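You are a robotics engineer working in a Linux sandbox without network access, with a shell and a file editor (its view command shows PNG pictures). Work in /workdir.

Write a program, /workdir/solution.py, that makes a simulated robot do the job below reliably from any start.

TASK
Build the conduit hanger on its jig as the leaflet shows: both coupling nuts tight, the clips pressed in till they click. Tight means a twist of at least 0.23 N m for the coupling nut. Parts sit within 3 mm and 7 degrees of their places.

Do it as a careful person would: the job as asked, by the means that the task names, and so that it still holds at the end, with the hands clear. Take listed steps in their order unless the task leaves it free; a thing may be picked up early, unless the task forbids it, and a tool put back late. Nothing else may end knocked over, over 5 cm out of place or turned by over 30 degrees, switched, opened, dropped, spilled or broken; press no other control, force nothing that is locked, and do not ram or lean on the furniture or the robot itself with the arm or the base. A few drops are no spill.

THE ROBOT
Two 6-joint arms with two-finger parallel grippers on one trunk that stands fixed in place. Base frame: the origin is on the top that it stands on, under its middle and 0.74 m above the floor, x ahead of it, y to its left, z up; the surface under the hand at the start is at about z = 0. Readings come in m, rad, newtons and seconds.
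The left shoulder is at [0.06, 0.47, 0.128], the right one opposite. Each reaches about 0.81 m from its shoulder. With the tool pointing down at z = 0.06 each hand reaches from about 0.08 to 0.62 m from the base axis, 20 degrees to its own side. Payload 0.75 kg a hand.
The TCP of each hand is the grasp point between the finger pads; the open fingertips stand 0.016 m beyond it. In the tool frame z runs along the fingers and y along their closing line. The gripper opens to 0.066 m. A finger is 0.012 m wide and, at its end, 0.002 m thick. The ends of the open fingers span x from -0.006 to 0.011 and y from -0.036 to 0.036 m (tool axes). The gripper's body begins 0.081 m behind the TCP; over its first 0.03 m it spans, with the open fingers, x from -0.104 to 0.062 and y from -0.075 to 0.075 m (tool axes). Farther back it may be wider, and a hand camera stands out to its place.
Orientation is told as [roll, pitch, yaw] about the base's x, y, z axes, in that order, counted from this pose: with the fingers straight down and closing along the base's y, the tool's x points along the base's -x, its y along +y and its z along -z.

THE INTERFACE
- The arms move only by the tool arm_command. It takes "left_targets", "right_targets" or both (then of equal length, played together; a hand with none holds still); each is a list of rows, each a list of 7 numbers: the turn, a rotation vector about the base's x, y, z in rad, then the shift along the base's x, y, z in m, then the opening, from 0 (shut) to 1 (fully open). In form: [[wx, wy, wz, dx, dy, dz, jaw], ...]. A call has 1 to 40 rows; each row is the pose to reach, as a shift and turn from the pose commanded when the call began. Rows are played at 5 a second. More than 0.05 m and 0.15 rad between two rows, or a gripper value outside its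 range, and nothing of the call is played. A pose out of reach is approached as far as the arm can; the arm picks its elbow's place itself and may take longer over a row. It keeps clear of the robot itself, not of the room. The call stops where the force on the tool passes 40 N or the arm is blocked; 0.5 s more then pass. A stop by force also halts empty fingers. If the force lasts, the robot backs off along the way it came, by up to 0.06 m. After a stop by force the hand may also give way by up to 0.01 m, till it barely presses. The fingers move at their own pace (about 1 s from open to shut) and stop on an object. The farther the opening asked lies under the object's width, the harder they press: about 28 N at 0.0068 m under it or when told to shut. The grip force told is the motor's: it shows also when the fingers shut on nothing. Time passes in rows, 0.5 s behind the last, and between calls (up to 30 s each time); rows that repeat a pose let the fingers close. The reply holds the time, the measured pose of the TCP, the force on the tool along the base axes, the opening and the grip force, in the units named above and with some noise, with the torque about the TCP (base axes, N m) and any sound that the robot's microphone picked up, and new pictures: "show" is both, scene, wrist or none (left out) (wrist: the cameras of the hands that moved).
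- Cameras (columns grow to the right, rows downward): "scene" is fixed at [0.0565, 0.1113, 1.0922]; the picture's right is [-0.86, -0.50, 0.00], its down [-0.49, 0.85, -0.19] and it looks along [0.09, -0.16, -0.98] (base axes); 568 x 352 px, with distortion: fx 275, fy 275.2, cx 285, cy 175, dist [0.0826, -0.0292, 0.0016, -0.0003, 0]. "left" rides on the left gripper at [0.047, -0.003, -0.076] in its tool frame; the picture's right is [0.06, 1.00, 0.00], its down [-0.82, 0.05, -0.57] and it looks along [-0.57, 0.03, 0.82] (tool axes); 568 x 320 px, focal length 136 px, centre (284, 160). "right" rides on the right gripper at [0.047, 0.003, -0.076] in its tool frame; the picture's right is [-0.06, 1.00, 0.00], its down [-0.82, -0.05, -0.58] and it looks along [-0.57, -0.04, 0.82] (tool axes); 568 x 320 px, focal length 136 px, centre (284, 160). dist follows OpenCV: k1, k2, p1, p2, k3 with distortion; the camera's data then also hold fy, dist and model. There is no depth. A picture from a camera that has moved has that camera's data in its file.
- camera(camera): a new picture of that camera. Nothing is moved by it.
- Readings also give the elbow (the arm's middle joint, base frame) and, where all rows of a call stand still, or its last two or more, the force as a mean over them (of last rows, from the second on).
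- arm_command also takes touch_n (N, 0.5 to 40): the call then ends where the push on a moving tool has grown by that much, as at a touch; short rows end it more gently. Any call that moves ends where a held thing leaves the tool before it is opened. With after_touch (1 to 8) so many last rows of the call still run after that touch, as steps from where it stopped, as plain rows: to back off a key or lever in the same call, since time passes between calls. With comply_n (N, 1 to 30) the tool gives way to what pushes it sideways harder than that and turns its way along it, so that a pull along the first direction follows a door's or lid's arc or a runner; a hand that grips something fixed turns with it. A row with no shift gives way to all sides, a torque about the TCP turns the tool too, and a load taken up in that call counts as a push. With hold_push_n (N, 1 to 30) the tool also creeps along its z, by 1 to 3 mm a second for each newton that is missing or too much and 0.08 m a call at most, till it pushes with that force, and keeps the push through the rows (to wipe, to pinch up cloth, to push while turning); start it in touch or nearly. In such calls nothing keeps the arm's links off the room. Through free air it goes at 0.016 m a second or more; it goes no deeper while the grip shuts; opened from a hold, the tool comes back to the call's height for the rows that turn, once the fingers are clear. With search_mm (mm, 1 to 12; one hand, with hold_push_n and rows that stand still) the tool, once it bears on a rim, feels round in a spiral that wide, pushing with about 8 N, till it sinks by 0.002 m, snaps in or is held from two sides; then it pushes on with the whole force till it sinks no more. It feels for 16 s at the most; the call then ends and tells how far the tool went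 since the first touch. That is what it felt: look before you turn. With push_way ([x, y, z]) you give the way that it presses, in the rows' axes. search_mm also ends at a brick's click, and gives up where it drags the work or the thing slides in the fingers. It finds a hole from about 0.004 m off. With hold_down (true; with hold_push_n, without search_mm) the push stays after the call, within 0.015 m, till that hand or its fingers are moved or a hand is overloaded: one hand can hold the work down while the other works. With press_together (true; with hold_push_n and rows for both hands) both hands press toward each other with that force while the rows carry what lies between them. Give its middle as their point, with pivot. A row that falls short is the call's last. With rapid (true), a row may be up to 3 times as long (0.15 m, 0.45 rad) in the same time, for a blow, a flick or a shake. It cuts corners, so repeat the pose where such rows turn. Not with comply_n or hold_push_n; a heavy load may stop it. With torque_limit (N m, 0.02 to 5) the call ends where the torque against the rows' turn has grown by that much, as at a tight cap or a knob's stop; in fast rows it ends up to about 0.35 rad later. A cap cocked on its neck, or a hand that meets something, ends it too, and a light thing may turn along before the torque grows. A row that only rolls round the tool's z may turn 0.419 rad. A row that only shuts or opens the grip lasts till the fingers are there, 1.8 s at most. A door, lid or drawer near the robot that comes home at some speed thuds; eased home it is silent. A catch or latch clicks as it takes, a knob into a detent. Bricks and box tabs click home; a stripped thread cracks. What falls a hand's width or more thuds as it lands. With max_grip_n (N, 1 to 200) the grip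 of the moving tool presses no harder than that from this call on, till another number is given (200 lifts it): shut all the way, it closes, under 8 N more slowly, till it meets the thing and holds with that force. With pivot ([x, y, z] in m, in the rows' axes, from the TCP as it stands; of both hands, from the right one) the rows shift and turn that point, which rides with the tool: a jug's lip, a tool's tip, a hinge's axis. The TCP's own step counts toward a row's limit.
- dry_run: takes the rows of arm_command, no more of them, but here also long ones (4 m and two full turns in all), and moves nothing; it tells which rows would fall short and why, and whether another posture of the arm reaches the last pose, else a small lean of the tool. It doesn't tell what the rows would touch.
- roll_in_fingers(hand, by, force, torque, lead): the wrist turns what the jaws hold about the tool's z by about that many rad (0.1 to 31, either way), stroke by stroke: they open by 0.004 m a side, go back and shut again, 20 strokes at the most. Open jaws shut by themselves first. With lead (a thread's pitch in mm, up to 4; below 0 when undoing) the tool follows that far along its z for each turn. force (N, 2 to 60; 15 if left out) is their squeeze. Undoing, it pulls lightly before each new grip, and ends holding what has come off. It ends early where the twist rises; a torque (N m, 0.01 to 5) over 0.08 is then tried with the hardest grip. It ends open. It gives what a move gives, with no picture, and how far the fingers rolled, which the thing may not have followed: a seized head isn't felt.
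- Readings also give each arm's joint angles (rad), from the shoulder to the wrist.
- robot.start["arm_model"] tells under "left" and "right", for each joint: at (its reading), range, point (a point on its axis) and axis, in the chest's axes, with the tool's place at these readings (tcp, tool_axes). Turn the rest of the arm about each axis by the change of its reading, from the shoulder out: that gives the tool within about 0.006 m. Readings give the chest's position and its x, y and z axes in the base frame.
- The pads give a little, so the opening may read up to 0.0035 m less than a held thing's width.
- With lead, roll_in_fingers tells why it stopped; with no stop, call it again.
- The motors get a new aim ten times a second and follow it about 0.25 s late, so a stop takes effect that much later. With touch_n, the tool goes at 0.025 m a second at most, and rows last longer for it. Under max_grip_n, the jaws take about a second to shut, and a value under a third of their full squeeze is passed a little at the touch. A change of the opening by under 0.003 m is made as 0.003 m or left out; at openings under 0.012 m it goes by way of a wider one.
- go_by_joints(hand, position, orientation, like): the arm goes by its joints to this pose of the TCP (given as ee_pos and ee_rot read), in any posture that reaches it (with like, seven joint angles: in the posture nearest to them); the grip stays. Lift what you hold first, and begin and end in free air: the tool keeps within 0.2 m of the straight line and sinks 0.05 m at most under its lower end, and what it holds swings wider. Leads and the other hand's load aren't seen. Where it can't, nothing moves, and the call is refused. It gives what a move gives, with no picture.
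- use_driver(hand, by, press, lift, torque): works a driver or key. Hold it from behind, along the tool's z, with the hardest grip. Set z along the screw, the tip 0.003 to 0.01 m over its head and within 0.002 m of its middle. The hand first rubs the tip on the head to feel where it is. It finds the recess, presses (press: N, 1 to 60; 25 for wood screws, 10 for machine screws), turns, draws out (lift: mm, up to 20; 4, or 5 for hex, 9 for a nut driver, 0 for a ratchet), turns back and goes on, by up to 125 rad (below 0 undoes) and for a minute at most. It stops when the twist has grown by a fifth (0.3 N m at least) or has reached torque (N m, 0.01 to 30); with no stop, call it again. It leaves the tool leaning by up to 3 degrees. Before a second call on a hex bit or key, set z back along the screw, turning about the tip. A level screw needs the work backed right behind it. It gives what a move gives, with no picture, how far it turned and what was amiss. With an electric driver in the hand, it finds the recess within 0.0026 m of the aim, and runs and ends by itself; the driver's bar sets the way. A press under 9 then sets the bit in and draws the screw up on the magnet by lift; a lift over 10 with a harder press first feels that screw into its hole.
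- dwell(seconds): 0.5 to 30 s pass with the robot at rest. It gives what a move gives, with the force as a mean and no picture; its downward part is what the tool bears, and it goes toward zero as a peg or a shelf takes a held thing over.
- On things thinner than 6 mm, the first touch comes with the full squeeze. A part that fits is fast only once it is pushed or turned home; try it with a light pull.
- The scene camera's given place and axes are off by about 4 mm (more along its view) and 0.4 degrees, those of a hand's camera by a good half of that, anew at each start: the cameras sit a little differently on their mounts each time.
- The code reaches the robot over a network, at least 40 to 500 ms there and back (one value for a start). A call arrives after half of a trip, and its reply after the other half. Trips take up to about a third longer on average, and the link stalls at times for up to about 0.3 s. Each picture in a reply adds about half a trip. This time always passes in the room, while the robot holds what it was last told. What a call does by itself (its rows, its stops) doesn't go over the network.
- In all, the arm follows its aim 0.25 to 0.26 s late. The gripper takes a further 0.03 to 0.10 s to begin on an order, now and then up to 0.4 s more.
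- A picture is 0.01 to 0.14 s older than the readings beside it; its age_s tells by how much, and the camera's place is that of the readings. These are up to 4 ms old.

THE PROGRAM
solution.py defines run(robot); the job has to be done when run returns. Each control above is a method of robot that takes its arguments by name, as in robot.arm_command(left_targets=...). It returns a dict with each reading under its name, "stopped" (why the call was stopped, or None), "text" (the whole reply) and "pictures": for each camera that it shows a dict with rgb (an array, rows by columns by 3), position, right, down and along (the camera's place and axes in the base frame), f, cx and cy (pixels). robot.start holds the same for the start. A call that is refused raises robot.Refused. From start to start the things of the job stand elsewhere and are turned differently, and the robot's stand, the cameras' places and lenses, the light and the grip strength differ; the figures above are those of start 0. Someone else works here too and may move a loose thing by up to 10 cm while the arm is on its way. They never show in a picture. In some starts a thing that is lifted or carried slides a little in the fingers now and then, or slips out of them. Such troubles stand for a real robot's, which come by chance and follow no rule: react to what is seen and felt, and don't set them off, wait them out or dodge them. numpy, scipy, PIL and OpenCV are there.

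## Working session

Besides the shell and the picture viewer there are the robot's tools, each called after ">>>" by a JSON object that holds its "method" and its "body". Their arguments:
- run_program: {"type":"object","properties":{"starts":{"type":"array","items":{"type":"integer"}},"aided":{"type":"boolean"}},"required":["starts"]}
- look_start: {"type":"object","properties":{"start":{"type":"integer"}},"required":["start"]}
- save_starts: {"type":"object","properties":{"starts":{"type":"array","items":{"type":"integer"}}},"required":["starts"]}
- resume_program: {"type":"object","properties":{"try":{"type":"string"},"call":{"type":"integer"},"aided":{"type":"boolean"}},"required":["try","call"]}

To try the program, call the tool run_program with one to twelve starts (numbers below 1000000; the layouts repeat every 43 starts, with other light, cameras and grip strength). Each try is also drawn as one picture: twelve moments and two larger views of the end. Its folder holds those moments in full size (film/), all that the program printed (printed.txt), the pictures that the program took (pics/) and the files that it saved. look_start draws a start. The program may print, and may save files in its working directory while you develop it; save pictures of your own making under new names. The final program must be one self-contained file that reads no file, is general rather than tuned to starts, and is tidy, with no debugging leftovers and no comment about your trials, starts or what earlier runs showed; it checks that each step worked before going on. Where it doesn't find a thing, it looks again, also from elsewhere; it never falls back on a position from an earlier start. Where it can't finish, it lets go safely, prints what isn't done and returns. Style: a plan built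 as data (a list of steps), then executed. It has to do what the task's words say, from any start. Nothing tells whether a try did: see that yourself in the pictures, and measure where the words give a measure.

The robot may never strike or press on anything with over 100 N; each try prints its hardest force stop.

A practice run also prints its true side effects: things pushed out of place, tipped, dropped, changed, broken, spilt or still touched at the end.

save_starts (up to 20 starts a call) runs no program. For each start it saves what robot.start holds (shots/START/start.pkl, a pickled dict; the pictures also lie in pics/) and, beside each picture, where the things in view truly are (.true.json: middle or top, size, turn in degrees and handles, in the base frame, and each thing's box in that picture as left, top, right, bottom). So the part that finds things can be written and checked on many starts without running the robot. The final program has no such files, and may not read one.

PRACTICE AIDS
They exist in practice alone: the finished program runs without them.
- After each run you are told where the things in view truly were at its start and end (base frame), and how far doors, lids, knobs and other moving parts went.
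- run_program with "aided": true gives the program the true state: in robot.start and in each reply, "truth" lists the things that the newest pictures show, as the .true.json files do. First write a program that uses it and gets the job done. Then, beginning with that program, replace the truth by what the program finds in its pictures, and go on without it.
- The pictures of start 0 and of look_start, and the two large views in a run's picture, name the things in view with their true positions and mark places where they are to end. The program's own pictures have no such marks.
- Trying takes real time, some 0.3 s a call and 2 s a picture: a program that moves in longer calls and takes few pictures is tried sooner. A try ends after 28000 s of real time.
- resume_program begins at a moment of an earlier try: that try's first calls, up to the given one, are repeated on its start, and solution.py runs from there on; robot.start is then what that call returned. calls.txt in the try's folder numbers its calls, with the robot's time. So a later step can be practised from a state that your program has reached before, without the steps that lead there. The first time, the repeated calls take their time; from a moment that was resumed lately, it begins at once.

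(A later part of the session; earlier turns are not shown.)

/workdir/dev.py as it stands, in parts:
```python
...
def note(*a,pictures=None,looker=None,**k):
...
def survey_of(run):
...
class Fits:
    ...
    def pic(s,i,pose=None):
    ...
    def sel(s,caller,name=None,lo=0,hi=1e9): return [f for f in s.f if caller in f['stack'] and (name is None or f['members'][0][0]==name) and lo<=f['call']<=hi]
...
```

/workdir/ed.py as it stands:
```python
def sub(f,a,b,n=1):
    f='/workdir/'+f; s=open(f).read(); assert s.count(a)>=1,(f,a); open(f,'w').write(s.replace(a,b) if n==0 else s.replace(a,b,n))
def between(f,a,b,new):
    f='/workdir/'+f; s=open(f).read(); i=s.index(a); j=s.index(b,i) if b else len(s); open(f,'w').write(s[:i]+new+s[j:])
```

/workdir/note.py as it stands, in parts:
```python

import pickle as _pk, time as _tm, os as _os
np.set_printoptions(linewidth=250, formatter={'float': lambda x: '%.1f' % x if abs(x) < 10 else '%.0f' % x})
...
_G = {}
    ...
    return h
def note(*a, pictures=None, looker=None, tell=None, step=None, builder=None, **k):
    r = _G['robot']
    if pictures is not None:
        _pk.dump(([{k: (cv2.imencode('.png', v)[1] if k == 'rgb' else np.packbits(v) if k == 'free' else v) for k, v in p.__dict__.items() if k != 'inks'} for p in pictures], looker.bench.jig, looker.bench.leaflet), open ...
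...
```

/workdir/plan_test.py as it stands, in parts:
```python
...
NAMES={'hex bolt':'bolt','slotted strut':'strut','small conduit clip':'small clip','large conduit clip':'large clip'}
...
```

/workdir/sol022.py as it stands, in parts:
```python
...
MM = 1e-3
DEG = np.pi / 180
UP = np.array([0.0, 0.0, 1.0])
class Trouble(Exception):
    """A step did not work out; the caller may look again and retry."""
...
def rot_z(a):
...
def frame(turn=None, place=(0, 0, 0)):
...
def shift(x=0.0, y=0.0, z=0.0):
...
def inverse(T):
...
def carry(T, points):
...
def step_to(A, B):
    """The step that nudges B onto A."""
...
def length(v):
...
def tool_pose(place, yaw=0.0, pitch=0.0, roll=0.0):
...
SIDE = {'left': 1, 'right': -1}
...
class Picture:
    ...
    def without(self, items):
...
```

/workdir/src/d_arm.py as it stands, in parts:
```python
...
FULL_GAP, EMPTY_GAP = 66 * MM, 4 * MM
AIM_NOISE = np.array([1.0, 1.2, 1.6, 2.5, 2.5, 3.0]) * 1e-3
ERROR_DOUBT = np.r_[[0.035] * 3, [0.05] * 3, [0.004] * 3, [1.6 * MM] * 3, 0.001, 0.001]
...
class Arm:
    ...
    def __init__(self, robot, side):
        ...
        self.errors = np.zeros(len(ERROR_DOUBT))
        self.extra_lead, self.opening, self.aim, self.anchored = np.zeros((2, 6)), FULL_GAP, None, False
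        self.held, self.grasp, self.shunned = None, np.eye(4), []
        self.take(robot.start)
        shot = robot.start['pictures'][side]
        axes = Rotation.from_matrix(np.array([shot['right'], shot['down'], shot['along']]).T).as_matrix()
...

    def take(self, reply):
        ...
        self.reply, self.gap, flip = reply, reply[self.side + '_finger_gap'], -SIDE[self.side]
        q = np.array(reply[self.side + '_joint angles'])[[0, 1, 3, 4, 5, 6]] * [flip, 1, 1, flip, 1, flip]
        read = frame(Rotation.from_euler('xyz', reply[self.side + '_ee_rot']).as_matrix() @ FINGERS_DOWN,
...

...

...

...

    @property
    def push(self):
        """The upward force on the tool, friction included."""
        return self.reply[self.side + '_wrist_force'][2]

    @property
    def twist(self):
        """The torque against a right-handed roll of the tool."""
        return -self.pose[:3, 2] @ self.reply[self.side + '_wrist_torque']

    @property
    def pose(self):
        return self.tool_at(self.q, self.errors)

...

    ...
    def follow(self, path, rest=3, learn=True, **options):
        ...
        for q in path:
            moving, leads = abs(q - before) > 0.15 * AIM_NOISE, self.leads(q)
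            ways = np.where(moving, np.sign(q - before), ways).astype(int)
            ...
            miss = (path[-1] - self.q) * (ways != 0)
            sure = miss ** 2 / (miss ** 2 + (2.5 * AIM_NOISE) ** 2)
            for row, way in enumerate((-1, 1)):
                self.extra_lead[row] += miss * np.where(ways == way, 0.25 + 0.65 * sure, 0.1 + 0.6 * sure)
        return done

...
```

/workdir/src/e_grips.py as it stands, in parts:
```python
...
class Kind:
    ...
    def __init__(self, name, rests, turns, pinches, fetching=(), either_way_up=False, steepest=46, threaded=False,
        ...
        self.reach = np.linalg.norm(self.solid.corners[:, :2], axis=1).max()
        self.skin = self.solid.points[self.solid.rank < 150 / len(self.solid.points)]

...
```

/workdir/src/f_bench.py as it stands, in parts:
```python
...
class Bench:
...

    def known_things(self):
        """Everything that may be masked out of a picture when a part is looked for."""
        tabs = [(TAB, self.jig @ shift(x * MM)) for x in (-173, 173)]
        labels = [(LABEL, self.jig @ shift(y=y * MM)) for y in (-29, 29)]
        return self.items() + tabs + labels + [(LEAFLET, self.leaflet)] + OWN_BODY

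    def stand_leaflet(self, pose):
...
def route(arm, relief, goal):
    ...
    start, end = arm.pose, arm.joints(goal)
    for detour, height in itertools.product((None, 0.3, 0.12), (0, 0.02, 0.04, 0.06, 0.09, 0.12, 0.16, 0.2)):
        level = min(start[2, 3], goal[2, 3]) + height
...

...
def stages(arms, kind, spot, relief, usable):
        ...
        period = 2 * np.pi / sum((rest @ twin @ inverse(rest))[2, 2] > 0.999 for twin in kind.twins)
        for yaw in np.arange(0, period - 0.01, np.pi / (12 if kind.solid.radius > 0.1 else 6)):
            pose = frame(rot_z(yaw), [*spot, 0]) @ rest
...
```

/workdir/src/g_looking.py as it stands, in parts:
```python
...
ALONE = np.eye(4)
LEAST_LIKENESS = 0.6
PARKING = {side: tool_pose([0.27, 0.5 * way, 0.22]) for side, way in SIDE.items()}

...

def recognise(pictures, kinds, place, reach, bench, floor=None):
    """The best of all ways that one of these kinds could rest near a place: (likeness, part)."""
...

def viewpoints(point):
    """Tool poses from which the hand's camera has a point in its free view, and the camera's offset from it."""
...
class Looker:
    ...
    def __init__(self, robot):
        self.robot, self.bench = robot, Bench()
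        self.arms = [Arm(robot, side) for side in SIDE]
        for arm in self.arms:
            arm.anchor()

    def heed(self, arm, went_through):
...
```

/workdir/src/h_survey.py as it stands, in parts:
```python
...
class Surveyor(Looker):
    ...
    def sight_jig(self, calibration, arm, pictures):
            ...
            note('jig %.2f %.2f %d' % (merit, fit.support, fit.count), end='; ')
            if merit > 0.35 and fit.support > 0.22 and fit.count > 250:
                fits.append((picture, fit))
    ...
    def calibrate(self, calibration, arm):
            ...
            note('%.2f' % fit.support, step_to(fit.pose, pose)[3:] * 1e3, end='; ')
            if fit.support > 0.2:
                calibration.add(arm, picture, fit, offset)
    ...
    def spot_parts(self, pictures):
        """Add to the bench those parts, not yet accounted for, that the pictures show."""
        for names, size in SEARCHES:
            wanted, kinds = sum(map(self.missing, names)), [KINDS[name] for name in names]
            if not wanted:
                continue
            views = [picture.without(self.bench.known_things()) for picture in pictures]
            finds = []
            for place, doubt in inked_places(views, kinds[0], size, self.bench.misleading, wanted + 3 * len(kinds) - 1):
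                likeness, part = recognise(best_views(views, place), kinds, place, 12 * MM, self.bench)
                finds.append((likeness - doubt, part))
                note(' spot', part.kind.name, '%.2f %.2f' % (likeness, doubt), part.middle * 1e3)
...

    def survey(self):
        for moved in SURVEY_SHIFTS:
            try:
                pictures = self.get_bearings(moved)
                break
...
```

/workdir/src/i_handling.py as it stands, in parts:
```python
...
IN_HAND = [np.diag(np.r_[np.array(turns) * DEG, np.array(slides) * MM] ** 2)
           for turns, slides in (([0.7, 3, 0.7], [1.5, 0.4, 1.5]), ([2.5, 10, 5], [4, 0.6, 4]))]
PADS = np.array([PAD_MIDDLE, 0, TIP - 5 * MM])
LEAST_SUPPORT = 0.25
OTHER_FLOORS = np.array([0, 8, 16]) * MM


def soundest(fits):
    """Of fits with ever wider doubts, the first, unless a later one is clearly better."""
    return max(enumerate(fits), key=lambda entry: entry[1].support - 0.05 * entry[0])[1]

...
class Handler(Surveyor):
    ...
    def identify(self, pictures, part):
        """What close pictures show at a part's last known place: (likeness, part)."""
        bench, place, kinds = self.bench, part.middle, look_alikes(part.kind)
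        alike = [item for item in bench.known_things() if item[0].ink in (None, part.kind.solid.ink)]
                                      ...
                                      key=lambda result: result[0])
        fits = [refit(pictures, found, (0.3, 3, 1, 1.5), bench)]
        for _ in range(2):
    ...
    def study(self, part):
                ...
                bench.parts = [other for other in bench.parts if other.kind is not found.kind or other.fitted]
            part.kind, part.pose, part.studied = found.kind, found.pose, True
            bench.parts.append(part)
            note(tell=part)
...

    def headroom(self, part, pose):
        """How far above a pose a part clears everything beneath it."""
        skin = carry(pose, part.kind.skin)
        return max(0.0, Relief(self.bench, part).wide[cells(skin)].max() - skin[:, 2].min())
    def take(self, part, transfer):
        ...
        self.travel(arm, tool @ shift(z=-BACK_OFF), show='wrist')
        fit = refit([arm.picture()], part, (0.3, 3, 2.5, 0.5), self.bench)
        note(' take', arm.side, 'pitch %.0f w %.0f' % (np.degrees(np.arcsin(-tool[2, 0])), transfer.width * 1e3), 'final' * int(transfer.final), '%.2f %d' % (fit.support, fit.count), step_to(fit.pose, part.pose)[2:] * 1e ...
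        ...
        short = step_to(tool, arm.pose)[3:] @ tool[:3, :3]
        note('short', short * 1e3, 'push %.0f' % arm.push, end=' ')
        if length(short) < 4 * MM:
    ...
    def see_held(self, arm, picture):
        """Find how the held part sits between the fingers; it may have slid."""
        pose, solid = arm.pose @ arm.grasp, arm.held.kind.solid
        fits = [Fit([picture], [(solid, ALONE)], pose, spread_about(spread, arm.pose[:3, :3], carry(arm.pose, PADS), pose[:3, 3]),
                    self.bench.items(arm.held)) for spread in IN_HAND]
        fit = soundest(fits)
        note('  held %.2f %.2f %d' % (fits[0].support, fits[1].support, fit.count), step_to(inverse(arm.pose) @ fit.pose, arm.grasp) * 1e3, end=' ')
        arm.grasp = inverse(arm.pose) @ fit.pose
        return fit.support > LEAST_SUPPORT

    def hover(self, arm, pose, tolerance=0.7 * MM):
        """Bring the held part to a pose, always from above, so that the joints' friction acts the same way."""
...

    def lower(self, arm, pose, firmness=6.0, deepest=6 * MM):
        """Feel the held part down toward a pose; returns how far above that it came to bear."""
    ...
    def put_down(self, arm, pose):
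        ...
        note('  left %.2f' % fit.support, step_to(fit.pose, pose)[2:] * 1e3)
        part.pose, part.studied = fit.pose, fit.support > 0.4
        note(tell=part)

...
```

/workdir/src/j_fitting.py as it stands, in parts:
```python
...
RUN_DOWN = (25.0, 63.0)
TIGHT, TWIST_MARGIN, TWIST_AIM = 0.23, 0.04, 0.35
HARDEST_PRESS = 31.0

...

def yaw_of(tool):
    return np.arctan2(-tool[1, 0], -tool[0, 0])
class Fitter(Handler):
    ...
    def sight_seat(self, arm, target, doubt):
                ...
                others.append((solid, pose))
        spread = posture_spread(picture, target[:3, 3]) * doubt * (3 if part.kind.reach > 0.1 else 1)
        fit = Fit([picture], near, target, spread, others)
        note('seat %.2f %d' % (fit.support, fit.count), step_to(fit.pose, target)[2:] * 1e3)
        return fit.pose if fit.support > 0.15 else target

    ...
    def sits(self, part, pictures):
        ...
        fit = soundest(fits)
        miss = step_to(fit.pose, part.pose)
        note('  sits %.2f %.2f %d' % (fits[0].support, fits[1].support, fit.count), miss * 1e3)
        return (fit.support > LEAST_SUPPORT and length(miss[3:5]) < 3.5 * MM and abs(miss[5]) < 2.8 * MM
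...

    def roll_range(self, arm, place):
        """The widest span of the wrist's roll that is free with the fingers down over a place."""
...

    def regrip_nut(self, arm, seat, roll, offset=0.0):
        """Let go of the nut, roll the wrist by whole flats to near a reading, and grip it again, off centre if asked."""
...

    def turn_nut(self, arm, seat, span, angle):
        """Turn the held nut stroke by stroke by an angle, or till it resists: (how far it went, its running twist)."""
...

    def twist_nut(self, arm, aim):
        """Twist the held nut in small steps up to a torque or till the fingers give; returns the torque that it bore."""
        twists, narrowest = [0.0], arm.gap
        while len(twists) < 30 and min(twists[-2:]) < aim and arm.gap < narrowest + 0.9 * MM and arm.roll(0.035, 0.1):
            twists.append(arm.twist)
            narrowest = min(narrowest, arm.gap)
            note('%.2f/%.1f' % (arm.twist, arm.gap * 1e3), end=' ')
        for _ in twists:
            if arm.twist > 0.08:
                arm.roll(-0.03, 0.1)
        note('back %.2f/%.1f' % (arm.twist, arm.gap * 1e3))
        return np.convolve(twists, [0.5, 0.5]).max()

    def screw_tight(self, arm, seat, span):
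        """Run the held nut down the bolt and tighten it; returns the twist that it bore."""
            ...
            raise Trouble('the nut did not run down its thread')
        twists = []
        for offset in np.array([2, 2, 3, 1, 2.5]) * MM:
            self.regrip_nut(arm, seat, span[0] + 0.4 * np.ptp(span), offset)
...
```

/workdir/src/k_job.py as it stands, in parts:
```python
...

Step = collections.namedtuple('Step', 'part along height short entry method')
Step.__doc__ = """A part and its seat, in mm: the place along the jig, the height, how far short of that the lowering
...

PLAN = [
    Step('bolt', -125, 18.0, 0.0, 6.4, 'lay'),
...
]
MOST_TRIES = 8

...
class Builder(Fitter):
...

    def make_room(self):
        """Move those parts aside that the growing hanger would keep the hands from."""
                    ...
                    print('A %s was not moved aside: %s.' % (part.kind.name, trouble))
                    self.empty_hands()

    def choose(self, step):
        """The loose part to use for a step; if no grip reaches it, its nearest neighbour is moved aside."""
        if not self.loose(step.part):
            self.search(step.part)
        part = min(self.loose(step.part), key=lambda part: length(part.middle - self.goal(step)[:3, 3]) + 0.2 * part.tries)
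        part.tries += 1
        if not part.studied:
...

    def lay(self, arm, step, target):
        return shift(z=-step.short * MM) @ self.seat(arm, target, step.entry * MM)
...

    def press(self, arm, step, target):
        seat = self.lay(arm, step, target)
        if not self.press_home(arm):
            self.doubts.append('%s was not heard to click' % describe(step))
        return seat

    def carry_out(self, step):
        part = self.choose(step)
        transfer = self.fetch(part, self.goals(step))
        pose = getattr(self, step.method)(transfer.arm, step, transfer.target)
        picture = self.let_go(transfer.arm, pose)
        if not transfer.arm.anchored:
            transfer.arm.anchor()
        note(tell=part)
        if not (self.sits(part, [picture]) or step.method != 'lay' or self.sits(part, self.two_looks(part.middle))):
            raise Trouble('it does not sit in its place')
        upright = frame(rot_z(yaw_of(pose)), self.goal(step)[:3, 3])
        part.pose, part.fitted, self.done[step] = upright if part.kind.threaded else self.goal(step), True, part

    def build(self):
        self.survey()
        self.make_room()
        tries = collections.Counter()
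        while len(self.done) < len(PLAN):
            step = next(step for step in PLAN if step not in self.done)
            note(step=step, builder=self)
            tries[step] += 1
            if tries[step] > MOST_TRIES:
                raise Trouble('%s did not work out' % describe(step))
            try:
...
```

```bash
cd /workdir; python - <<'EOF'
from ed import *
# arm
sub('src/d_arm.py',"AIM_NOISE = np.array([1.0, 1.2, 1.6, 2.5, 2.5, 3.0]) * 1e-3","JOINT_SCATTER = np.array([1.8, 2.2, 3.8, 2.2, 3.8, 2.6]) * 1e-3")
sub('src/d_arm.py',"abs(q - before) > 0.15 * AIM_NOISE","abs(q - before) > 0.1 * JOINT_SCATTER")
sub('src/d_arm.py',"(2.5 * AIM_NOISE) ** 2","(3 * JOINT_SCATTER) ** 2")
sub('src/d_arm.py',"0.25 + 0.65 * sure, 0.1 + 0.6 * sure","0.25 + 0.55 * sure, 0.15 + 0.55 * sure")
sub('src/d_arm.py',"""        self.extra_lead, self.opening, self.aim, self.anchored = np.zeros((2, 6)), FULL_GAP, None, False
        self.held, self.grasp, self.shunned = None, np.eye(4), []
        self.take(robot.start)
""","""        self.extra_lead, self.opening, self.anchored = np.zeros((2, 6)), FULL_GAP, False
        self.held, self.grasp, self.shunned, self.clicked = None, np.eye(4), [], False
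        self.take(robot.start)
        self.aim = self.q.copy()
""")
sub('src/d_arm.py',"""        q = np.array(reply[self.side + '_joint angles'])""","""        self.clicked |= any(sound in str(reply.get('heard')) for sound in ('snap', 'click'))
        q = np.array(reply[self.side + '_joint angles'])""")
# kinds
sub('src/e_grips.py',"""        self.skin =""","""        self.long = self.reach > 0.1
        self.skin =""")
sub('src/f_bench.py',"np.pi / (12 if kind.solid.radius > 0.1 else 6)","np.pi / (12 if kind.long else 6)")
sub('src/f_bench.py',"""    @property
    def item(self):
        return self.kind.solid, self.pose
""","""    @property
    def bottom(self):
        return carry(self.pose, self.kind.solid.corners)[:, 2].min()

    @property
    def item(self):
        return self.kind.solid, self.pose

    def rest_at(self, pose):
        \"\"\"Take a fitted pose, but not one that reaches into the table.\"\"\"
        self.pose = pose
        self.pose = shift(z=max(0.0, -self.bottom)) @ pose
""")
sub('src/f_bench.py',"""    def known_things(self):
        \"\"\"Everything that may be masked out of a picture when a part is looked for.\"\"\"
""","""    def known_things(self, ink=None):
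        \"\"\"What is masked out of a picture when a part is looked for: all things, or those that might show its ink.\"\"\"
""")
sub('src/f_bench.py',"""        return self.items() + tabs + labels + [(LEAFLET, self.leaflet)] + OWN_BODY
""","""        items = [item for item in self.items() if ink in (None, item[0].ink)]
        return items + tabs + labels + [(LEAFLET, self.leaflet)] + OWN_BODY
""")
sub('src/f_bench.py',"""    for detour, height in itertools.product(""","""    if np.isnan(end).any():
        raise Trouble('a pose is beyond the %s arm' % arm.side)
    for detour, height in itertools.product(""")
sub('src/g_looking.py',"""        self.arms = [Arm(robot, side) for side in SIDE]
        for arm in self.arms:
            arm.anchor()
""","""        self.arms = [Arm(robot, side) for side in SIDE]
""")
sub('src/h_survey.py',"""    def survey(self):
""","""    def survey(self):
        for arm in self.arms:
            arm.anchor()
""")
sub('src/h_survey.py',"if fit.support > 0.2:","if fit.support > LEAST_SUPPORT:")
sub('src/h_survey.py',"fit.support > 0.22 and","fit.support > 0.18 and")
sub('src/g_looking.py',"LEAST_LIKENESS = 0.6\n","LEAST_LIKENESS, LEAST_SUPPORT = 0.5, 0.13\n")
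between('src/g_looking.py',"def recognise(","def viewpoints",'''def recognise(pictures, kinds, place, reach, bench, floors):
    """The best of all ways that one of these kinds could rest near a place: (likeness, part).

    The heights that it may rest on are tried in turn while the match is poor; the first is the likeliest.
    """
    solid, results = max((kind.solid for kind in kinds), key=lambda solid: solid.radius), []
    for index, floor in enumerate(floors):
        if any(abs(floor - tried) < 3 * MM for tried in floors[:index]) or any(likeness > 1.05 for likeness, _ in results):
            continue
        patch = patch_for(pictures, solid, [*place[:2], floor + 12 * MM], reach)
        guesses = [(*patch.match([(kind.solid, ALONE)], frame(rot_z(yaw), [*place[:2], floor]) @ rest, reach), kind)
                   for kind in kinds for rest in kind.rests for yaw in yaws_of(kind, rest, min(20 * DEG, 0.008 / solid.radius))]
        for merit, pose, kind in sorted(guesses, key=lambda guess: -guess[0])[:3]:
            fit = refit(pictures, Part(kind, pose), (0.2, 7, 1.5, 1), bench)
            results.append((merit + fit.support - 0.1 * (index > 0), Part(kind, fit.pose)))
    return max(results, key=lambda result: result[0])


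''')
sub('src/h_survey.py',"""            views = [picture.without(self.bench.known_things()) for picture in pictures]
""","""            views = [picture.without(self.bench.known_things(kinds[0].solid.ink)) for picture in pictures]
""")
sub('src/h_survey.py',"""                likeness, part = recognise(best_views(views, place), kinds, place, 12 * MM, self.bench)
""","""                floors = [kinds[0].floor, float(relief.tight[cells(place)])]
                likeness, part = recognise(best_views(views, place), kinds, place, 12 * MM, self.bench, floors)
""")
sub('src/h_survey.py',"""        for names, size in SEARCHES:
""","""        relief = Relief(self.bench)
        for names, size in SEARCHES:
""")
# handling
sub('src/i_handling.py',"""LEAST_SUPPORT = 0.25
OTHER_FLOORS = np.array([0, 8, 16]) * MM
""","""FLOORS = [0.0, 8 * MM, 16 * MM]
""")
sub('src/i_handling.py',"([0.7, 3, 0.7], [1.5, 0.4, 1.5])","([0.7, 2, 0.7], [1.3, 0.4, 1.3])")
sub('src/i_handling.py',"entry[1].support - 0.05 * entry[0]","entry[1].support - 0.06 * entry[0]")
between('src/i_handling.py',"        bench, place, kinds = self.bench","        fits = [refit(pictures, found, (0.3",'''        bench, place = self.bench, part.middle
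        views = [picture.without(bench.known_things(part.kind.solid.ink)) for picture in pictures]
        floors = [max(0.0, part.bottom), *FLOORS, float(Relief(bench).tight[cells(place)])]
        likeness, found = recognise(views, look_alikes(part.kind), place, 14 * MM, bench, floors)
''')
sub('src/i_handling.py',"""            part.kind, part.pose, part.studied = found.kind, found.pose, True
""","""            part.kind, part.studied = found.kind, True
            part.rest_at(found.pose)
""")
between('src/i_handling.py',"    def headroom(","        skin = carry(",'''    def approach(self, arm, goal, away, **options):
        """Draw back a little and come to a pose again, so that the joints' friction always acts the same way."""
        back = shift(*away * 7 * MM) @ goal
        self.move(arm, arm.line(back, pace=8 * MM) + arm.line(goal, back, pace=4 * MM), **options)

    def headroom(self, part, pose):
        """How far above a pose a part clears everything beneath it."""
''')
between('src/i_handling.py',"        fit = refit([arm.picture()], part, (0.3, 3, 2.5, 0.5)","        note('short'",'''        fit = refit([arm.picture()], part, (0.3, 3, 2.5, 0.8), self.bench)
        note(' take', arm.side, 'pitch %.0f w %.0f' % (np.degrees(np.arcsin(-tool[2, 0])), transfer.width * 1e3), 'final' * int(transfer.final), '%.2f %d' % (fit.support, fit.count), step_to(fit.pose, part.pose)[2:] * 1e3, end=' ')
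        if fit.support < LEAST_SUPPORT * (2 if part.kind.long else 1):
            arm.shunned.pop()
            raise Trouble('the %s has moved' % part.kind.name)
        part.rest_at(fit.pose)
        tool = part.pose @ inverse(transfer.grasp)
        self.go_straight(arm, tool, touch_n=14)
        for allowed in np.array([1.4, 1.7, 2, 2.5]) * MM:
            if length(step_to(tool, arm.pose)[3:]) > allowed:
                note('a%.1f' % (length(step_to(tool, arm.pose)[3:]) * 1e3), end=' ')
                self.approach(arm, tool, -tool[:3, 2], touch_n=14)
        short = step_to(tool, arm.pose)[3:] @ tool[:3, :3]
''')
between('src/i_handling.py',"        pose, solid = arm.pose @ arm.grasp, arm.held.kind.solid","        fit = soundest(fits)\n        note('  held",'''        pose, solid, others = arm.pose @ arm.grasp, arm.held.kind.solid, self.bench.items(arm.held)
        view = picture.without([item for item in others if item[0].ink == solid.ink and item[0].radius < 0.1])
        spreads = [spread_about(spread, arm.pose[:3, :3], carry(arm.pose, PADS), pose[:3, 3]) for spread in IN_HAND]
        fits = [Fit([view], [(solid, ALONE)], pose, spread, others) for spread in spreads]
''')
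sub('src/i_handling.py',"""        arm.grasp = inverse(arm.pose) @ fit.pose
        return fit.support > LEAST_SUPPORT
""","""        if fit.support > LEAST_SUPPORT:
            arm.grasp = inverse(arm.pose) @ fit.pose
        return fit.support > LEAST_SUPPORT
""")
between('src/i_handling.py',"    def hover(","    def lower(",'''    def hover(self, arm, pose, tolerance=0.6 * MM):
        """Bring the held part to a pose from above, again and again till it comes to rest near enough."""
        for attempt in range(10):
            self.approach(arm, pose @ inverse(arm.grasp), UP)
            miss = step_to(pose, arm.pose @ arm.grasp)
            aside = length(miss[3:5]) + 0.6 * min(arm.held.kind.reach, HALF_SPAN) * abs(miss[2])
            note('h%.1f' % (1e3 * aside), end=' ')
            if aside < tolerance + 0.1 * MM * attempt and abs(miss[5]) < 2.5 * MM:
                break

''')
sub('src/i_handling.py',"""        part.pose, part.studied = fit.pose, fit.support > 0.4
""","""        part.studied = fit.support > 0.3
        part.rest_at(fit.pose if part.studied else pose)
""")
EOF
grep -n "floor" src/*.py | cut -c1-170
```

```text
src/e_grips.py:57:                 floor=0.0):
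src/e_grips.py:58:        self.name, self.solid, self.threaded, self.floor = name, SOLIDS[name], threaded, floor
src/e_grips.py:110:    Kind('square washer', [np.eye(3)], 4, [(0, 0, 41, 1.5, 0, 0.0)], either_way_up=True, floor=14 * MM),
src/g_looking.py:28:def recognise(pictures, kinds, place, reach, bench, floors):
src/g_looking.py:34:    for index, floor in enumerate(floors):
src/g_looking.py:35:        if any(abs(floor - tried) < 3 * MM for tried in floors[:index]) or any(likeness > 1.05 for likeness, _ in results):
src/g_looking.py:37:        patch = patch_for(pictures, solid, [*place[:2], floor + 12 * MM], reach)
src/g_looking.py:38:        guesses = [(*patch.match([(kind.solid, ALONE)], frame(rot_z(yaw), [*place[:2], floor]) @ rest, reach), kind)
src/h_survey.py:70:    height = kind.floor + 10 * MM
src/h_survey.py:189:                floors = [kinds[0].floor, float(relief.tight[cells(place)])]
src/h_survey.py:190:                likeness, part = recognise(best_views(views, place), kinds, place, 12 * MM, self.bench, floors)
src/i_handling.py:41:        floors = [max(0.0, part.bottom), *FLOORS, float(Relief(bench).tight[cells(place)])]
src/i_handling.py:42:        likeness, found = recognise(views, look_alikes(part.kind), place, 14 * MM, bench, floors)
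```

```bash
cd /workdir; python - <<'EOF'
from ed import *
sub('src/i_handling.py',"""            arm.shunned.pop()
            raise Trouble('the %s has moved'""","""            raise Trouble('the %s has moved'""")
sub('src/j_fitting.py',"TIGHT, TWIST_MARGIN, TWIST_AIM = 0.23, 0.04, 0.35","TIGHT, TWIST_AIM = 0.23, 0.36")
sub('src/j_fitting.py',"(3 if part.kind.reach > 0.1 else 1)","(3 if part.kind.long else 1)")
sub('src/j_fitting.py',"return fit.pose if fit.support > 0.15 else target","return fit.pose if fit.support > LEAST_SUPPORT else target")
sub('src/j_fitting.py',"""def yaw_of(tool):""",'''def in_place(kind, pose, goal):
    """Whether a part's pose is as good as its goal."""
    misses = np.array([step_to(pose @ twin, goal) for twin in kind.twins])
    return ((np.linalg.norm(misses[:, 3:5], axis=1) < 3.5 * MM) & (abs(misses[:, 5]) < 3 * MM)
            & (np.linalg.norm(misses[:, :3], axis=1) < min(7 * DEG, 3 * MM / kind.reach))).any()


def yaw_of(tool):''')
between('src/j_fitting.py',"        miss = step_to(fit.pose, part.pose)\n","    def roll_range",'''        note('  sits %.2f %.2f %d' % (fits[0].support, fits[1].support, fit.count), step_to(fit.pose, part.pose) * 1e3)
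        return fit.support > 1.5 * LEAST_SUPPORT and in_place(part.kind, fit.pose, part.pose)

    def press_home(self, arm):
        """Push the held clip down ever harder till it clicks; returns whether it did."""
        for _ in range(16):
            if arm.clicked or length(arm.reply[arm.side + '_wrist_force']) > HARDEST_PRESS:
                break
            moved = arm.sink(2 * MM)
            note('%.0f' % arm.push, end=' ')
            self.heed(arm, moved or arm.clicked)
        note('click' * arm.clicked)
        return arm.clicked

''')
between('src/j_fitting.py',"    def regrip_nut(","    def turn_nut",'''    def regrip_nut(self, arm, seat, roll, flats=None, offset=0.0):
        """Let go of the nut and grip it anew on its flats, with the wrist's roll near a reading.

        The flats are given as a yaw of the tool that suits them. With an offset the nut lies deeper in the pads.
        """
        flats = yaw_of(arm.pose) if flats is None else flats
        flats -= FLAT * np.trunc((roll - arm.q[5]) / FLAT + 0.1 * np.sign(roll - arm.q[5]))
        tool = tool_pose(seat[:3, 3] + UP * NUT_GRIP, flats) @ shift(-offset)
        nut = frame(rot_z(flats - np.pi / 2), seat[:3, 3])
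        arm.grasp = inverse(tool) @ nut
        arm.relax()
        arm.set_jaws(30 * MM)
        for _ in range(3):
            try:
                if not arm.anchored:
                    self.go_straight(arm, shift(z=30 * MM) @ arm.pose, learn=False)
                    arm.anchor()
                self.heed(arm, arm.roll(arm.joints(tool)[5] - arm.q[5], 0.39))
                self.hover(arm, nut, (0.7 if offset else 1.2) * MM)
                break
            except Trouble as trouble:
                print('Taking hold of the nut again: %s.' % trouble)
        arm.set_jaws(0)
        note('g%.1f' % (arm.gap * 1e3), end=' ')
        if abs(arm.gap - NUT_WIDTH) > 3.5 * MM:
            raise Trouble('the nut came off the bolt')

''')
between('src/j_fitting.py',"    def twist_nut(","    def screw_tight",'''    def twist_nut(self, arm, aim):
        """Twist the held nut in small steps up to a torque or till the fingers give: (torque borne, its flats)."""
        twists, narrowest, flats = [0.0], arm.gap, yaw_of(arm.pose)
        while len(twists) < 40 and min(twists[-2:]) < aim and arm.gap < narrowest + 0.9 * MM and arm.roll(0.035, 0.1):
            twists.append(arm.twist)
            if arm.gap < narrowest + 0.2 * MM:
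                narrowest, flats = min(narrowest, arm.gap), yaw_of(arm.pose) + 0.06
            note('%.2f/%.1f' % (arm.twist, arm.gap * 1e3), end=' ')
        note()
        return np.convolve(twists, [0.5, 0.5]).max(), flats

''')
between('src/j_fitting.py',"        twists = []\n        for offset",None,'''        twists, flats = [], None
        for offset in np.array([2.5, 3.2, 1.8, 2.5, 3.2, 1.2]) * MM:
            self.regrip_nut(arm, seat, span[0] + 0.4 * np.ptp(span), flats, offset)
            twist, flats = self.twist_nut(arm, friction + TWIST_AIM)
            twists.append(twist - friction)
            if max(twists) > TIGHT + 0.11 - 0.02 * len(twists):
                break
        return max(twists)
''')
# job
between('src/k_job.py',"Step = collections","PLAN = [",'''# A step names a part and its seat, in mm: the place along the jig, the height, how far short of that the lowering
# ends, and how far above there the part first meets its neighbours. Last comes the method that fits it.
Step = collections.namedtuple('Step', 'part along height short entry method')

''')
between('src/k_job.py',"    def make_room(","    def lay(",'''    def grip_cost(self, part, others):
        """How hard a part is to pick up among these others."""
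        bench = copy.copy(self.bench)
        bench.parts = others
        return first_grips(self.arms, part, Relief(bench, part)).costs.min()

    def make_room(self):
        """Move those parts aside that the growing hanger would keep the hands from."""
        for part in self.loose():
            last = max(index for index, step in enumerate(PLAN) if step.part == part.kind.name)
            hanger = [Part(KINDS[step.part], self.goal(step)) for step in PLAN[:last]]
            note(part.kind.name[:3], '%.1f %.1f' % (self.grip_cost(part, self.bench.parts), self.grip_cost(part, hanger)), end='; ')
            if part in self.bench.parts and self.grip_cost(part, hanger) > self.grip_cost(part, self.bench.parts) + 3:
                try:
                    self.move_aside(part)
                except Trouble as trouble:
                    print('A %s was not moved aside: %s.' % (part.kind.name, trouble))
                    self.empty_hands()

    def choose(self, step):
        """The loose part to use for a step, closely studied."""
        if not self.loose(step.part):
            self.search(step.part)
        part = min(self.loose(step.part), key=lambda part: length(part.middle - self.goal(step)[:3, 3]) + 0.1 * part.tries)
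        part.tries += 1
        if not part.studied:
            self.study(part)
        return part

    def unblock(self, part):
        """If a loose neighbour keeps the hands from a part, move it aside."""
        for other in self.loose():
            rest = [each for each in self.bench.parts if each is not other]
            if np.isinf(self.grip_cost(part, self.bench.parts)) and np.isfinite(self.grip_cost(part, rest)):
                self.move_aside(other)

    def inspect(self):
        """Look at the uppermost parts that lie unfastened on the jig, and undo the steps of any that are displaced."""
        for step, part in list(self.done.items()):
            covered = any(later.height > step.height and abs(later.along - step.along) * MM < max(part.kind.reach, other.kind.reach)
                          for later, other in self.done.items())
            if step.method == 'lay' and not covered and not self.sits(part, self.two_looks(part.middle)):
                print('Displaced: %s.' % describe(step))
                part.fitted = part.studied = False
                del self.done[step]

''')
between('src/k_job.py',"    def press(","    def build(",'''    def press(self, arm, step, target):
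        arm.clicked = False
        seat = self.lay(arm, step, target)
        if not self.press_home(arm):
            arm.relax()
            self.go_straight(arm, shift(z=20 * MM) @ arm.pose, learn=False)
            raise Trouble('it did not click')
        return seat

    def fit(self, part, step):
        """Fetch a part, fit it, let go and check how it sits; returns its pose."""
        self.unblock(part)
        transfer = self.fetch(part, self.goals(step))
        arm = transfer.arm
        picture = self.let_go(arm, getattr(self, step.method)(arm, step, transfer.target))
        if not arm.anchored:
            arm.anchor()
        note(tell=part)
        if not (self.sits(part, [picture]) or step.method != 'lay' or self.sits(part, self.two_looks(part.middle))):
            raise Trouble('it does not sit in its place')

    def carry_out(self, step):
        part, goal = self.choose(step), self.goal(step)
        if step.method != 'lay' or not in_place(part.kind, part.pose, goal):
            self.fit(part, step)
        part.pose = frame(rot_z(yaw_of(part.pose)), goal[:3, 3]) if part.kind.threaded else goal
        part.fitted, self.done[step] = True, part

''')
sub('src/k_job.py','check how it sits; returns its pose."""','check how it sits."""')
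sub('src/k_job.py',"""                self.empty_hands()
                self.carry_out(step)
            except Trouble as trouble:
""","""                self.empty_hands()
                if tries[step] % 3 == 0:
                    self.inspect()
                else:
                    self.carry_out(step)
            except (Trouble, ValueError) as trouble:
                note(trace=trouble)
""")
sub('src/k_job.py',"MOST_TRIES = 8","MOST_TRIES = 11")
sub('note.py',"step=None, builder=None, **k):\n    r = _G['robot']\n    if pictures","step=None, builder=None, trace=None, **k):\n    r = _G['robot']\n    if trace is not None:\n        if not isinstance(trace, Trouble): print(_tb.format_exc())\n    elif pictures")
sub('note.py',"import pickle as _pk,","import builtins as _bi, traceback as _tb, pickle as _pk,")
sub('note.py',"_G = {}\n","""_G = {}
def print(*a, flush=None, **k):
    with open('notes.txt', 'a') as f: _bi.print(*a, file=f, **k)
    if a and str(a[0]).startswith(('The hanger', 'Not done', 'Giving', 'end call')): _bi.print(str(a[0])[:100])
""")
sub('summ.py',"m=re.search(r'\\[(3[\\d.]+|[\\d.]+) -?0\\.\\d\\d \\S+\\] *\\n',p)","m=re.search(r'\\[([\\d.]+) -?0\\.\\d\\d \\S+\\] *\\n',p)")
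EOF
sed -n '/def screw(/,/^def run/p' src/k_job.py; cat plan_test.py | head -60; cat t15.py
```

```text
    def screw(self, arm, step, target):
        span = self.roll_range(arm, target[:3, 3] + UP * NUT_GRIP)
        turn = arm.joints(target @ inverse(arm.grasp))[5] - span[0]
        seat = self.lay(arm, step, nudged(target, np.r_[0, 0, turn, 0, 0, 0]))
        twist = self.screw_tight(arm, seat, span)
        print('The twist on %s came to %.2f N m.' % (describe(step), twist))
        if twist < TIGHT:
            self.doubts.append('%s may not be tight' % describe(step))
        return frame(rot_z(yaw_of(arm.pose) - np.pi / 2), seat[:3, 3])

    def press(self, arm, step, target):
        arm.clicked = False
        seat = self.lay(arm, step, target)
        if not self.press_home(arm):
            arm.relax()
            self.go_straight(arm, shift(z=20 * MM) @ arm.pose, learn=False)
            raise Trouble('it did not click')
        return seat

    def fit(self, part, step):
        """Fetch a part, fit it, let go and check how it sits."""
        self.unblock(part)
        transfer = self.fetch(part, self.goals(step))
        arm = transfer.arm
        picture = self.let_go(arm, getattr(self, step.method)(arm, step, transfer.target))
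        if not arm.anchored:
            arm.anchor()
        note(tell=part)
        if not (self.sits(part, [picture]) or step.method != 'lay' or self.sits(part, self.two_looks(part.middle))):
            raise Trouble('it does not sit in its place')

    def carry_out(self, step):
        part, goal = self.choose(step), self.goal(step)
        if step.method != 'lay' or not in_place(part.kind, part.pose, goal):
            self.fit(part, step)
        part.pose = frame(rot_z(yaw_of(part.pose)), goal[:3, 3]) if part.kind.threaded else goal
        part.fitted, self.done[step] = True, part

    def build(self):
        self.survey()
        self.make_room()
        tries = collections.Counter()
        while len(self.done) < len(PLAN):
            step = next(step for step in PLAN if step not in self.done)
            note(step=step, builder=self)
            tries[step] += 1
            if tries[step] > MOST_TRIES:
                raise Trouble('%s did not work out' % describe(step))
            try:
                self.empty_hands()
                if tries[step] % 3 == 0:
                    self.inspect()
                else:
                    self.carry_out(step)
            except (Trouble, ValueError) as trouble:
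                note(trace=trouble)
                print('Trouble with %s: %s.' % (describe(step), trouble))

    def withdraw(self):
        """Leave the hands empty and clear of the work."""
        for arm in self.arms:
            try:
                if arm.held and arm.gap > EMPTY_GAP:
                    self.put_down(arm, resting_place(arm, self.bench))
                self.travel(arm, PARKING[arm.side])
            except Trouble as trouble:
                print('The %s arm could not withdraw: %s.' % (arm.side, trouble))


def run(robot):
from dev import *
import time
NAMES={'hex bolt':'bolt','slotted strut':'strut','small conduit clip':'small clip','large conduit clip':'large clip'}
class FakeArm(Arm):
    def __init__(s,side): s.side=side; s.errors=np.zeros(14); s.held=None; s.gap=s.opening=.066; s.q=joints_for(tool_pose([.27,.45*SIDE[side],.22]),side)
def true_parts(T):
    out=[]
    for t in T:
        n=NAMES.get(t['name'],t['name'])
        if n in KINDS:
            k=KINDS[n]; lying=t['tilt']>45; yaw=t['yaw']*DEG+(np.pi/2 if lying else 0)
            r=k.rests[1 if lying else 0]; out.append(Part(k,frame(rot_z(yaw),[*t['centre'][:2],max(0,t['centre'][2]-carry(r,k.solid.centre)[2]) if (lying or 'square' in n) else 0])@r))
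    return out
def true_bench(s):
    T=truth(s); b=Bench(); b.parts=true_parts(T)
    for t in T:
        P=frame(rot_z(t['yaw']*DEG),t['centre'])
        if 'leaflet' in t['name']: b.stand_leaflet(P@frame(rot_z(np.pi/2)))
        if t['name'] in('spanner','clip holder'): b.clutter|=footprint(carry(P,np.c_[rectangle(*t['size'][:2]),np.zeros(4)]))
    return b

ST=[('bolt',-125,18),('bolt',125,18),('square washer',-125,27.1),('square washer',125,27.1),('strut',0,30.4),('saddle washer',-125,40.8),('saddle washer',125,40.8),('coupling nut',-125,60),('coupling nut',125,60),('small clip',-75,42.4),('large clip',-25,42.4),('large clip',25,42.4),('small clip',75,42.4)]
if __name__=='__main__':
  J=pickle.load(open('jigs.pkl','rb')); tot=0
  for s in eval(sys.argv[1]):
    b=true_bench(s); b.jig=frame(rot_z(J[s][2]*DEG),[*J[s][:2],0]); arms=[FakeArm(x) for x in SIDE]; out=[]; t0=time.time()
    for name,x,z in ST:
        goal=b.jig@shift(x*MM,0,z*MM); ps=[p for p in b.parts if p.kind.name==name and not p.fitted]
        if not ps: out.append('?'); continue
        p=min(ps,key=lambda p:length(p.middle-goal[:3,3])); txt=''
        for n in range(6):
            try: tr=next_transfer(arms,b,p,[goal]+([goal@frame(rot_z(a*DEG)) for a in (20,40)] if p.kind.threaded else []))
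            except Trouble as e: txt+='FAIL:%s(%.2f,%.2f)'%(name,*p.middle[:2]); break
            a=tr.arm; tot+=1; txt+=a.side[0].upper()+'*'*int(tr.skewed)
            try:
                T=tr.source@inverse(tr.grasp); a.gap=a.opening=tr.width+SPARE_GAP; route(a,Relief(b),T@shift(z=-BACK_OFF)); a.q=a.joints(shift(z=.03)@T); a.held=p; a.grasp=tr.grasp; a.gap=a.opening=tr.width
                T=tr.target@inverse(tr.grasp); route(a,Relief(b,p),shift(z=.05 if tr.final else .03)@T); a.q=a.joints(T@shift(z=-BACK_OFF))
            except Trouble as e: txt+='!way'
            a.held=None; p.pose=tr.target
            if tr.final: break
        p.pose=goal; p.fitted=True; out.append(txt)
    print(s,' '.join(out),'%.0fs'%(time.time()-t0),flush=True)
  print(tot)
from dev import *
def ortho(pics,z=0,res=1.5e-3,x=(-.2,.7),y=(-.75,.75)):
    X,Y=np.meshgrid(np.arange(x[1],x[0],-res),np.arange(y[1],y[0],-res),indexing='ij'); P=np.c_[X.ravel(),Y.ravel(),np.full(X.size,z)]
    best=np.full(len(P),np.inf); out=np.zeros((len(P),3),np.uint8)
    for p in pics:
        c=carry(inverse(p.pose),P); u=p.pixels(c); ok=p.shows(u)&(c[:,2]>.02); d=np.linalg.norm(c,axis=1); k=ok&(d<best); best[k]=d[k]
        out[k]=sampled(p.rgb,u.reshape(*X.shape,2)).reshape(-1,3)[k].clip(0,255)
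    return out.reshape(*X.shape,3)
def pics(s):
    jig,L=pickle.load(open(f'runs/015_start{s}/survey.pkl','rb')); out=[]
    for side,q,d in L: p=Picture.__new__(Picture); p.__dict__=d; out.append(p)
    return jig,out
if __name__=='__main__': save(ortho(pics(5)[1]),'a.png')
```

```bash
cd /workdir; python - <<'EOF'
from ed import *
sub('src/j_fitting.py',"HARDEST_PRESS = 31.0","HARDEST_PRESS = 35.0")
between('src/k_job.py',"        for other in self.loose():\n            rest","    def inspect",'''        if np.isinf(self.grip_cost(part, self.bench.parts)):
            for other in self.loose():
                if np.isfinite(self.grip_cost(part, [each for each in self.bench.parts if each is not other])):
                    self.move_aside(other)
                    return

''')
sub('src/k_job.py',"if not (self.sits(part, [picture]) or step.method != 'lay' or self.sits(part, self.two_looks(part.middle))):","if step.method == 'lay' and not (self.sits(part, [picture]) or self.sits(part, self.two_looks(part.middle))):")
sub('plan_test.py',"s.held=None;","s.held=None; s.shunned=[];")
EOF
cat > t37.py <<'EOF'
"""offline check of spot_parts on stored surveys"""
import dev
from dev import *
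from plan_test import NAMES
import t15,time
log=[]
dev.note=lambda *a,**k: log.append(a)
for run in sys.argv[1:]:
    s=int(run.split('start')[1]); t0=time.time(); log.clear()
    if run.startswith('015'):
        jig,pics=t15.pics(s)
        for p in pics: p.inks={}
        leaf=locate_leaflet(pics)
    else: pics,jig,leaf=survey_of(run)
    S=Surveyor.__new__(Surveyor); S.bench=b=Bench(); b.jig=jig; b.stand_leaflet(leaf); S.spot_parts(pics)
    T=[t for t in truth(s%43) if NAMES.get(t['name'],t['name']) in KINDS]; out=[]; false=[]
    for a in log:
        if a[0]==' spot':
            l,d=map(float,a[2].split()); dist=min([length(np.array(t['centre'][:2])*1e3-a[3][:2]) for t in T if NAMES.get(t['name'],t['name'])==a[1]] or [999])
            (out if dist<18 else false).append((round(l-d,2),a[1],a[3].round()))
    bad=[p.kind.name for p in b.parts if min([length(np.array(t['centre'][:2])-p.middle[:2]) for t in T if NAMES.get(t['name'],t['name'])==p.kind.name] or [9])>.018]
    print(run,len(b.parts),len(T),'bad',bad,'true low',[o[:2] for o in sorted(out,key=lambda o:o[0])[:3]],'false high',[(o[0],o[1],*map(int,o[2])) for o in sorted(false,key=lambda o:-o[0])[:2]],'%.0fs'%(time.time()-t0),flush=True)
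EOF
python t37.py 022_start0 022_start3 022_start5 022_start8 > o1.txt 2>&1 & python t37.py 015_start14 015_start23 015_start30 015_start5 > o2.txt 2>&1; wait; cat o1.txt o2.txt
```

```text
022_start0 13 13 bad [] true low [(0.78, 'coupling nut'), (1.01, 'large clip'), (1.02, 'large clip')] false high [(0.52, 'coupling nut', 441, -348, 8), (0.47, 'coupling nut', 291, -90, 15)] 18s
022_start3 13 13 bad [] true low [(0.84, 'coupling nut'), (0.98, 'coupling nut'), (1.04, 'small clip')] false high [(0.51, 'coupling nut', 489, -436, 9), (0.47, 'strut', 118, 670, 11)] 22s
022_start5 13 13 bad [] true low [(0.69, 'large clip'), (0.88, 'small clip'), (0.89, 'bolt')] false high [(0.54, 'coupling nut', 171, -161, 15), (0.45, 'coupling nut', 197, 81, 8)] 17s
022_start8 13 13 bad [] true low [(0.75, 'coupling nut'), (0.78, 'large clip'), (0.81, 'small clip')] false high [(0.58, 'coupling nut', 242, -655, 8), (0.44, 'bolt', 277, -63, 34)] 17s
Traceback (most recent call last):
  File "/workdir/t37.py", line 11, in <module>
    jig,pics=t15.pics(s)
             ~~~~~~~~^^^
  File "/workdir/t15.py", line 10, in pics
    jig,L=pickle.load(open(f'runs/015_start{s}/survey.pkl','rb')); out=[]
                      ~~~~^^^^^^^^^^^^^^^^^^^^^^^^^^^^^^^^^^^^^^
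FileNotFoundError: [Errno 2] No such file or directory: 'runs/015_start14/survey.pkl'
```

```bash
cd /workdir; cat > t38.py <<'EOF'
"""offline check of identify: true places, and spanner/holder places as decoys"""
import dev
from dev import *
dev.VERBOSE=False
rng=np.random.default_rng(0)
for run in sys.argv[1:]:
    F=Fits(run); pics,jig,leaf=survey_of(run); G={}
    for f in F.sel('identify'):
        G.setdefault(f['call'],[]).append(f)
    T=truth(int(run.split('start')[1])%43); sp=[t for t in T if t['name']=='spanner'][0]; out=[]; dec=[]
    for call,L in G.items():
        f=max(L[-3:],key=lambda f:f['support']); ps=[F.pic(*x) for x in f['pics']]; name=f['members'][0][0]
        H=Handler.__new__(Handler); H.bench=b=Bench(); b.jig=jig; b.stand_leaflet(leaf); b.parts=[Part(KINDS[n],P) for n,P in f['others'] if n!='pocket']
        k=KINDS[name]; p=Part(k,shift(*rng.normal(size=2)*2e-3)@f['pose']); 
        if name!='square washer': p.pose=shift(z=-p.bottom)@p.pose
        l,q=H.identify(ps,p); out.append('%s %.2f z%.0f'%(name[:2]+name[-1],l,q.bottom*1e3))
        b.parts.append(q)
        for e in (-1,1):
            c=carry(frame(rot_z(sp['yaw']*DEG),sp['centre']),np.array([e*(sp['size'][0]/2-.015),0,0]) if sp['size'][0]>sp['size'][1] else np.array([0,e*(sp['size'][1]/2-.015),0]))
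            if length(c-p.middle)<.09:
                l,q=H.identify(ps,Part(KINDS['coupling nut'],frame(None,[*c[:2],0])@KINDS['coupling nut'].rests[1])); dec.append('%s %.2f'%(q.kind.name[:2],l))
    print(run,'; '.join(out),'\n   decoys',dec,flush=True)
EOF
python t38.py 022_start0 022_start5 > o1.txt 2>&1 & python t38.py 022_start3 022_start8 > o2.txt 2>&1; wait; cat o1.txt o2.txt
```

```text
Traceback (most recent call last):
  File "/workdir/t38.py", line 10, in <module>
    T=truth(int(run.split('start')[1])%43); sp=[t for t in T if t['name']=='spanner'][0]; out=[]; dec=[]
                                               ~~~~~~~~~~~~~~~~~~~~~~~~~~~~~~~~~~~~~~^^^
IndexError: list index out of range
022_start3 bot 1.09 z-1; bot 1.19 z-2; sqr 1.39 z14; sqr 1.43 z14; stt 1.39 z0; sar 1.35 z-1; sar 1.39 z-1; sar 0.17 z15; sar 1.32 z-1; cot 0.83 z-1; cot 0.59 z-1; cot 1.03 z-0; cot 0.97 z0; smp 1.12 z0; lap 1.25 z-1; lap 1.16 z-1; lap 1.19 z-1; smp 1.18 z-1 
   decoys ['bo 0.33']
022_start8 bot 1.24 z-1; bot 0.94 z-2; sqr 1.07 z13; sqr 1.22 z12; stt 1.14 z-0; sar 1.14 z-2; sar 1.25 z-3; cot 0.91 z0; cot 0.91 z0; cot 0.78 z-0; cot 0.78 z1; cot 0.81 z2; cot 0.64 z2; smp 0.91 z7; smp 0.99 z-0; lap 1.05 z1; lap 1.10 z-0; lap 0.89 z0; lap 1.15 z-1; lap 1.27 z-1; smp 0.93 z2; smp 1.06 z-0; smp 1.11 z-1 
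   decoys []
```

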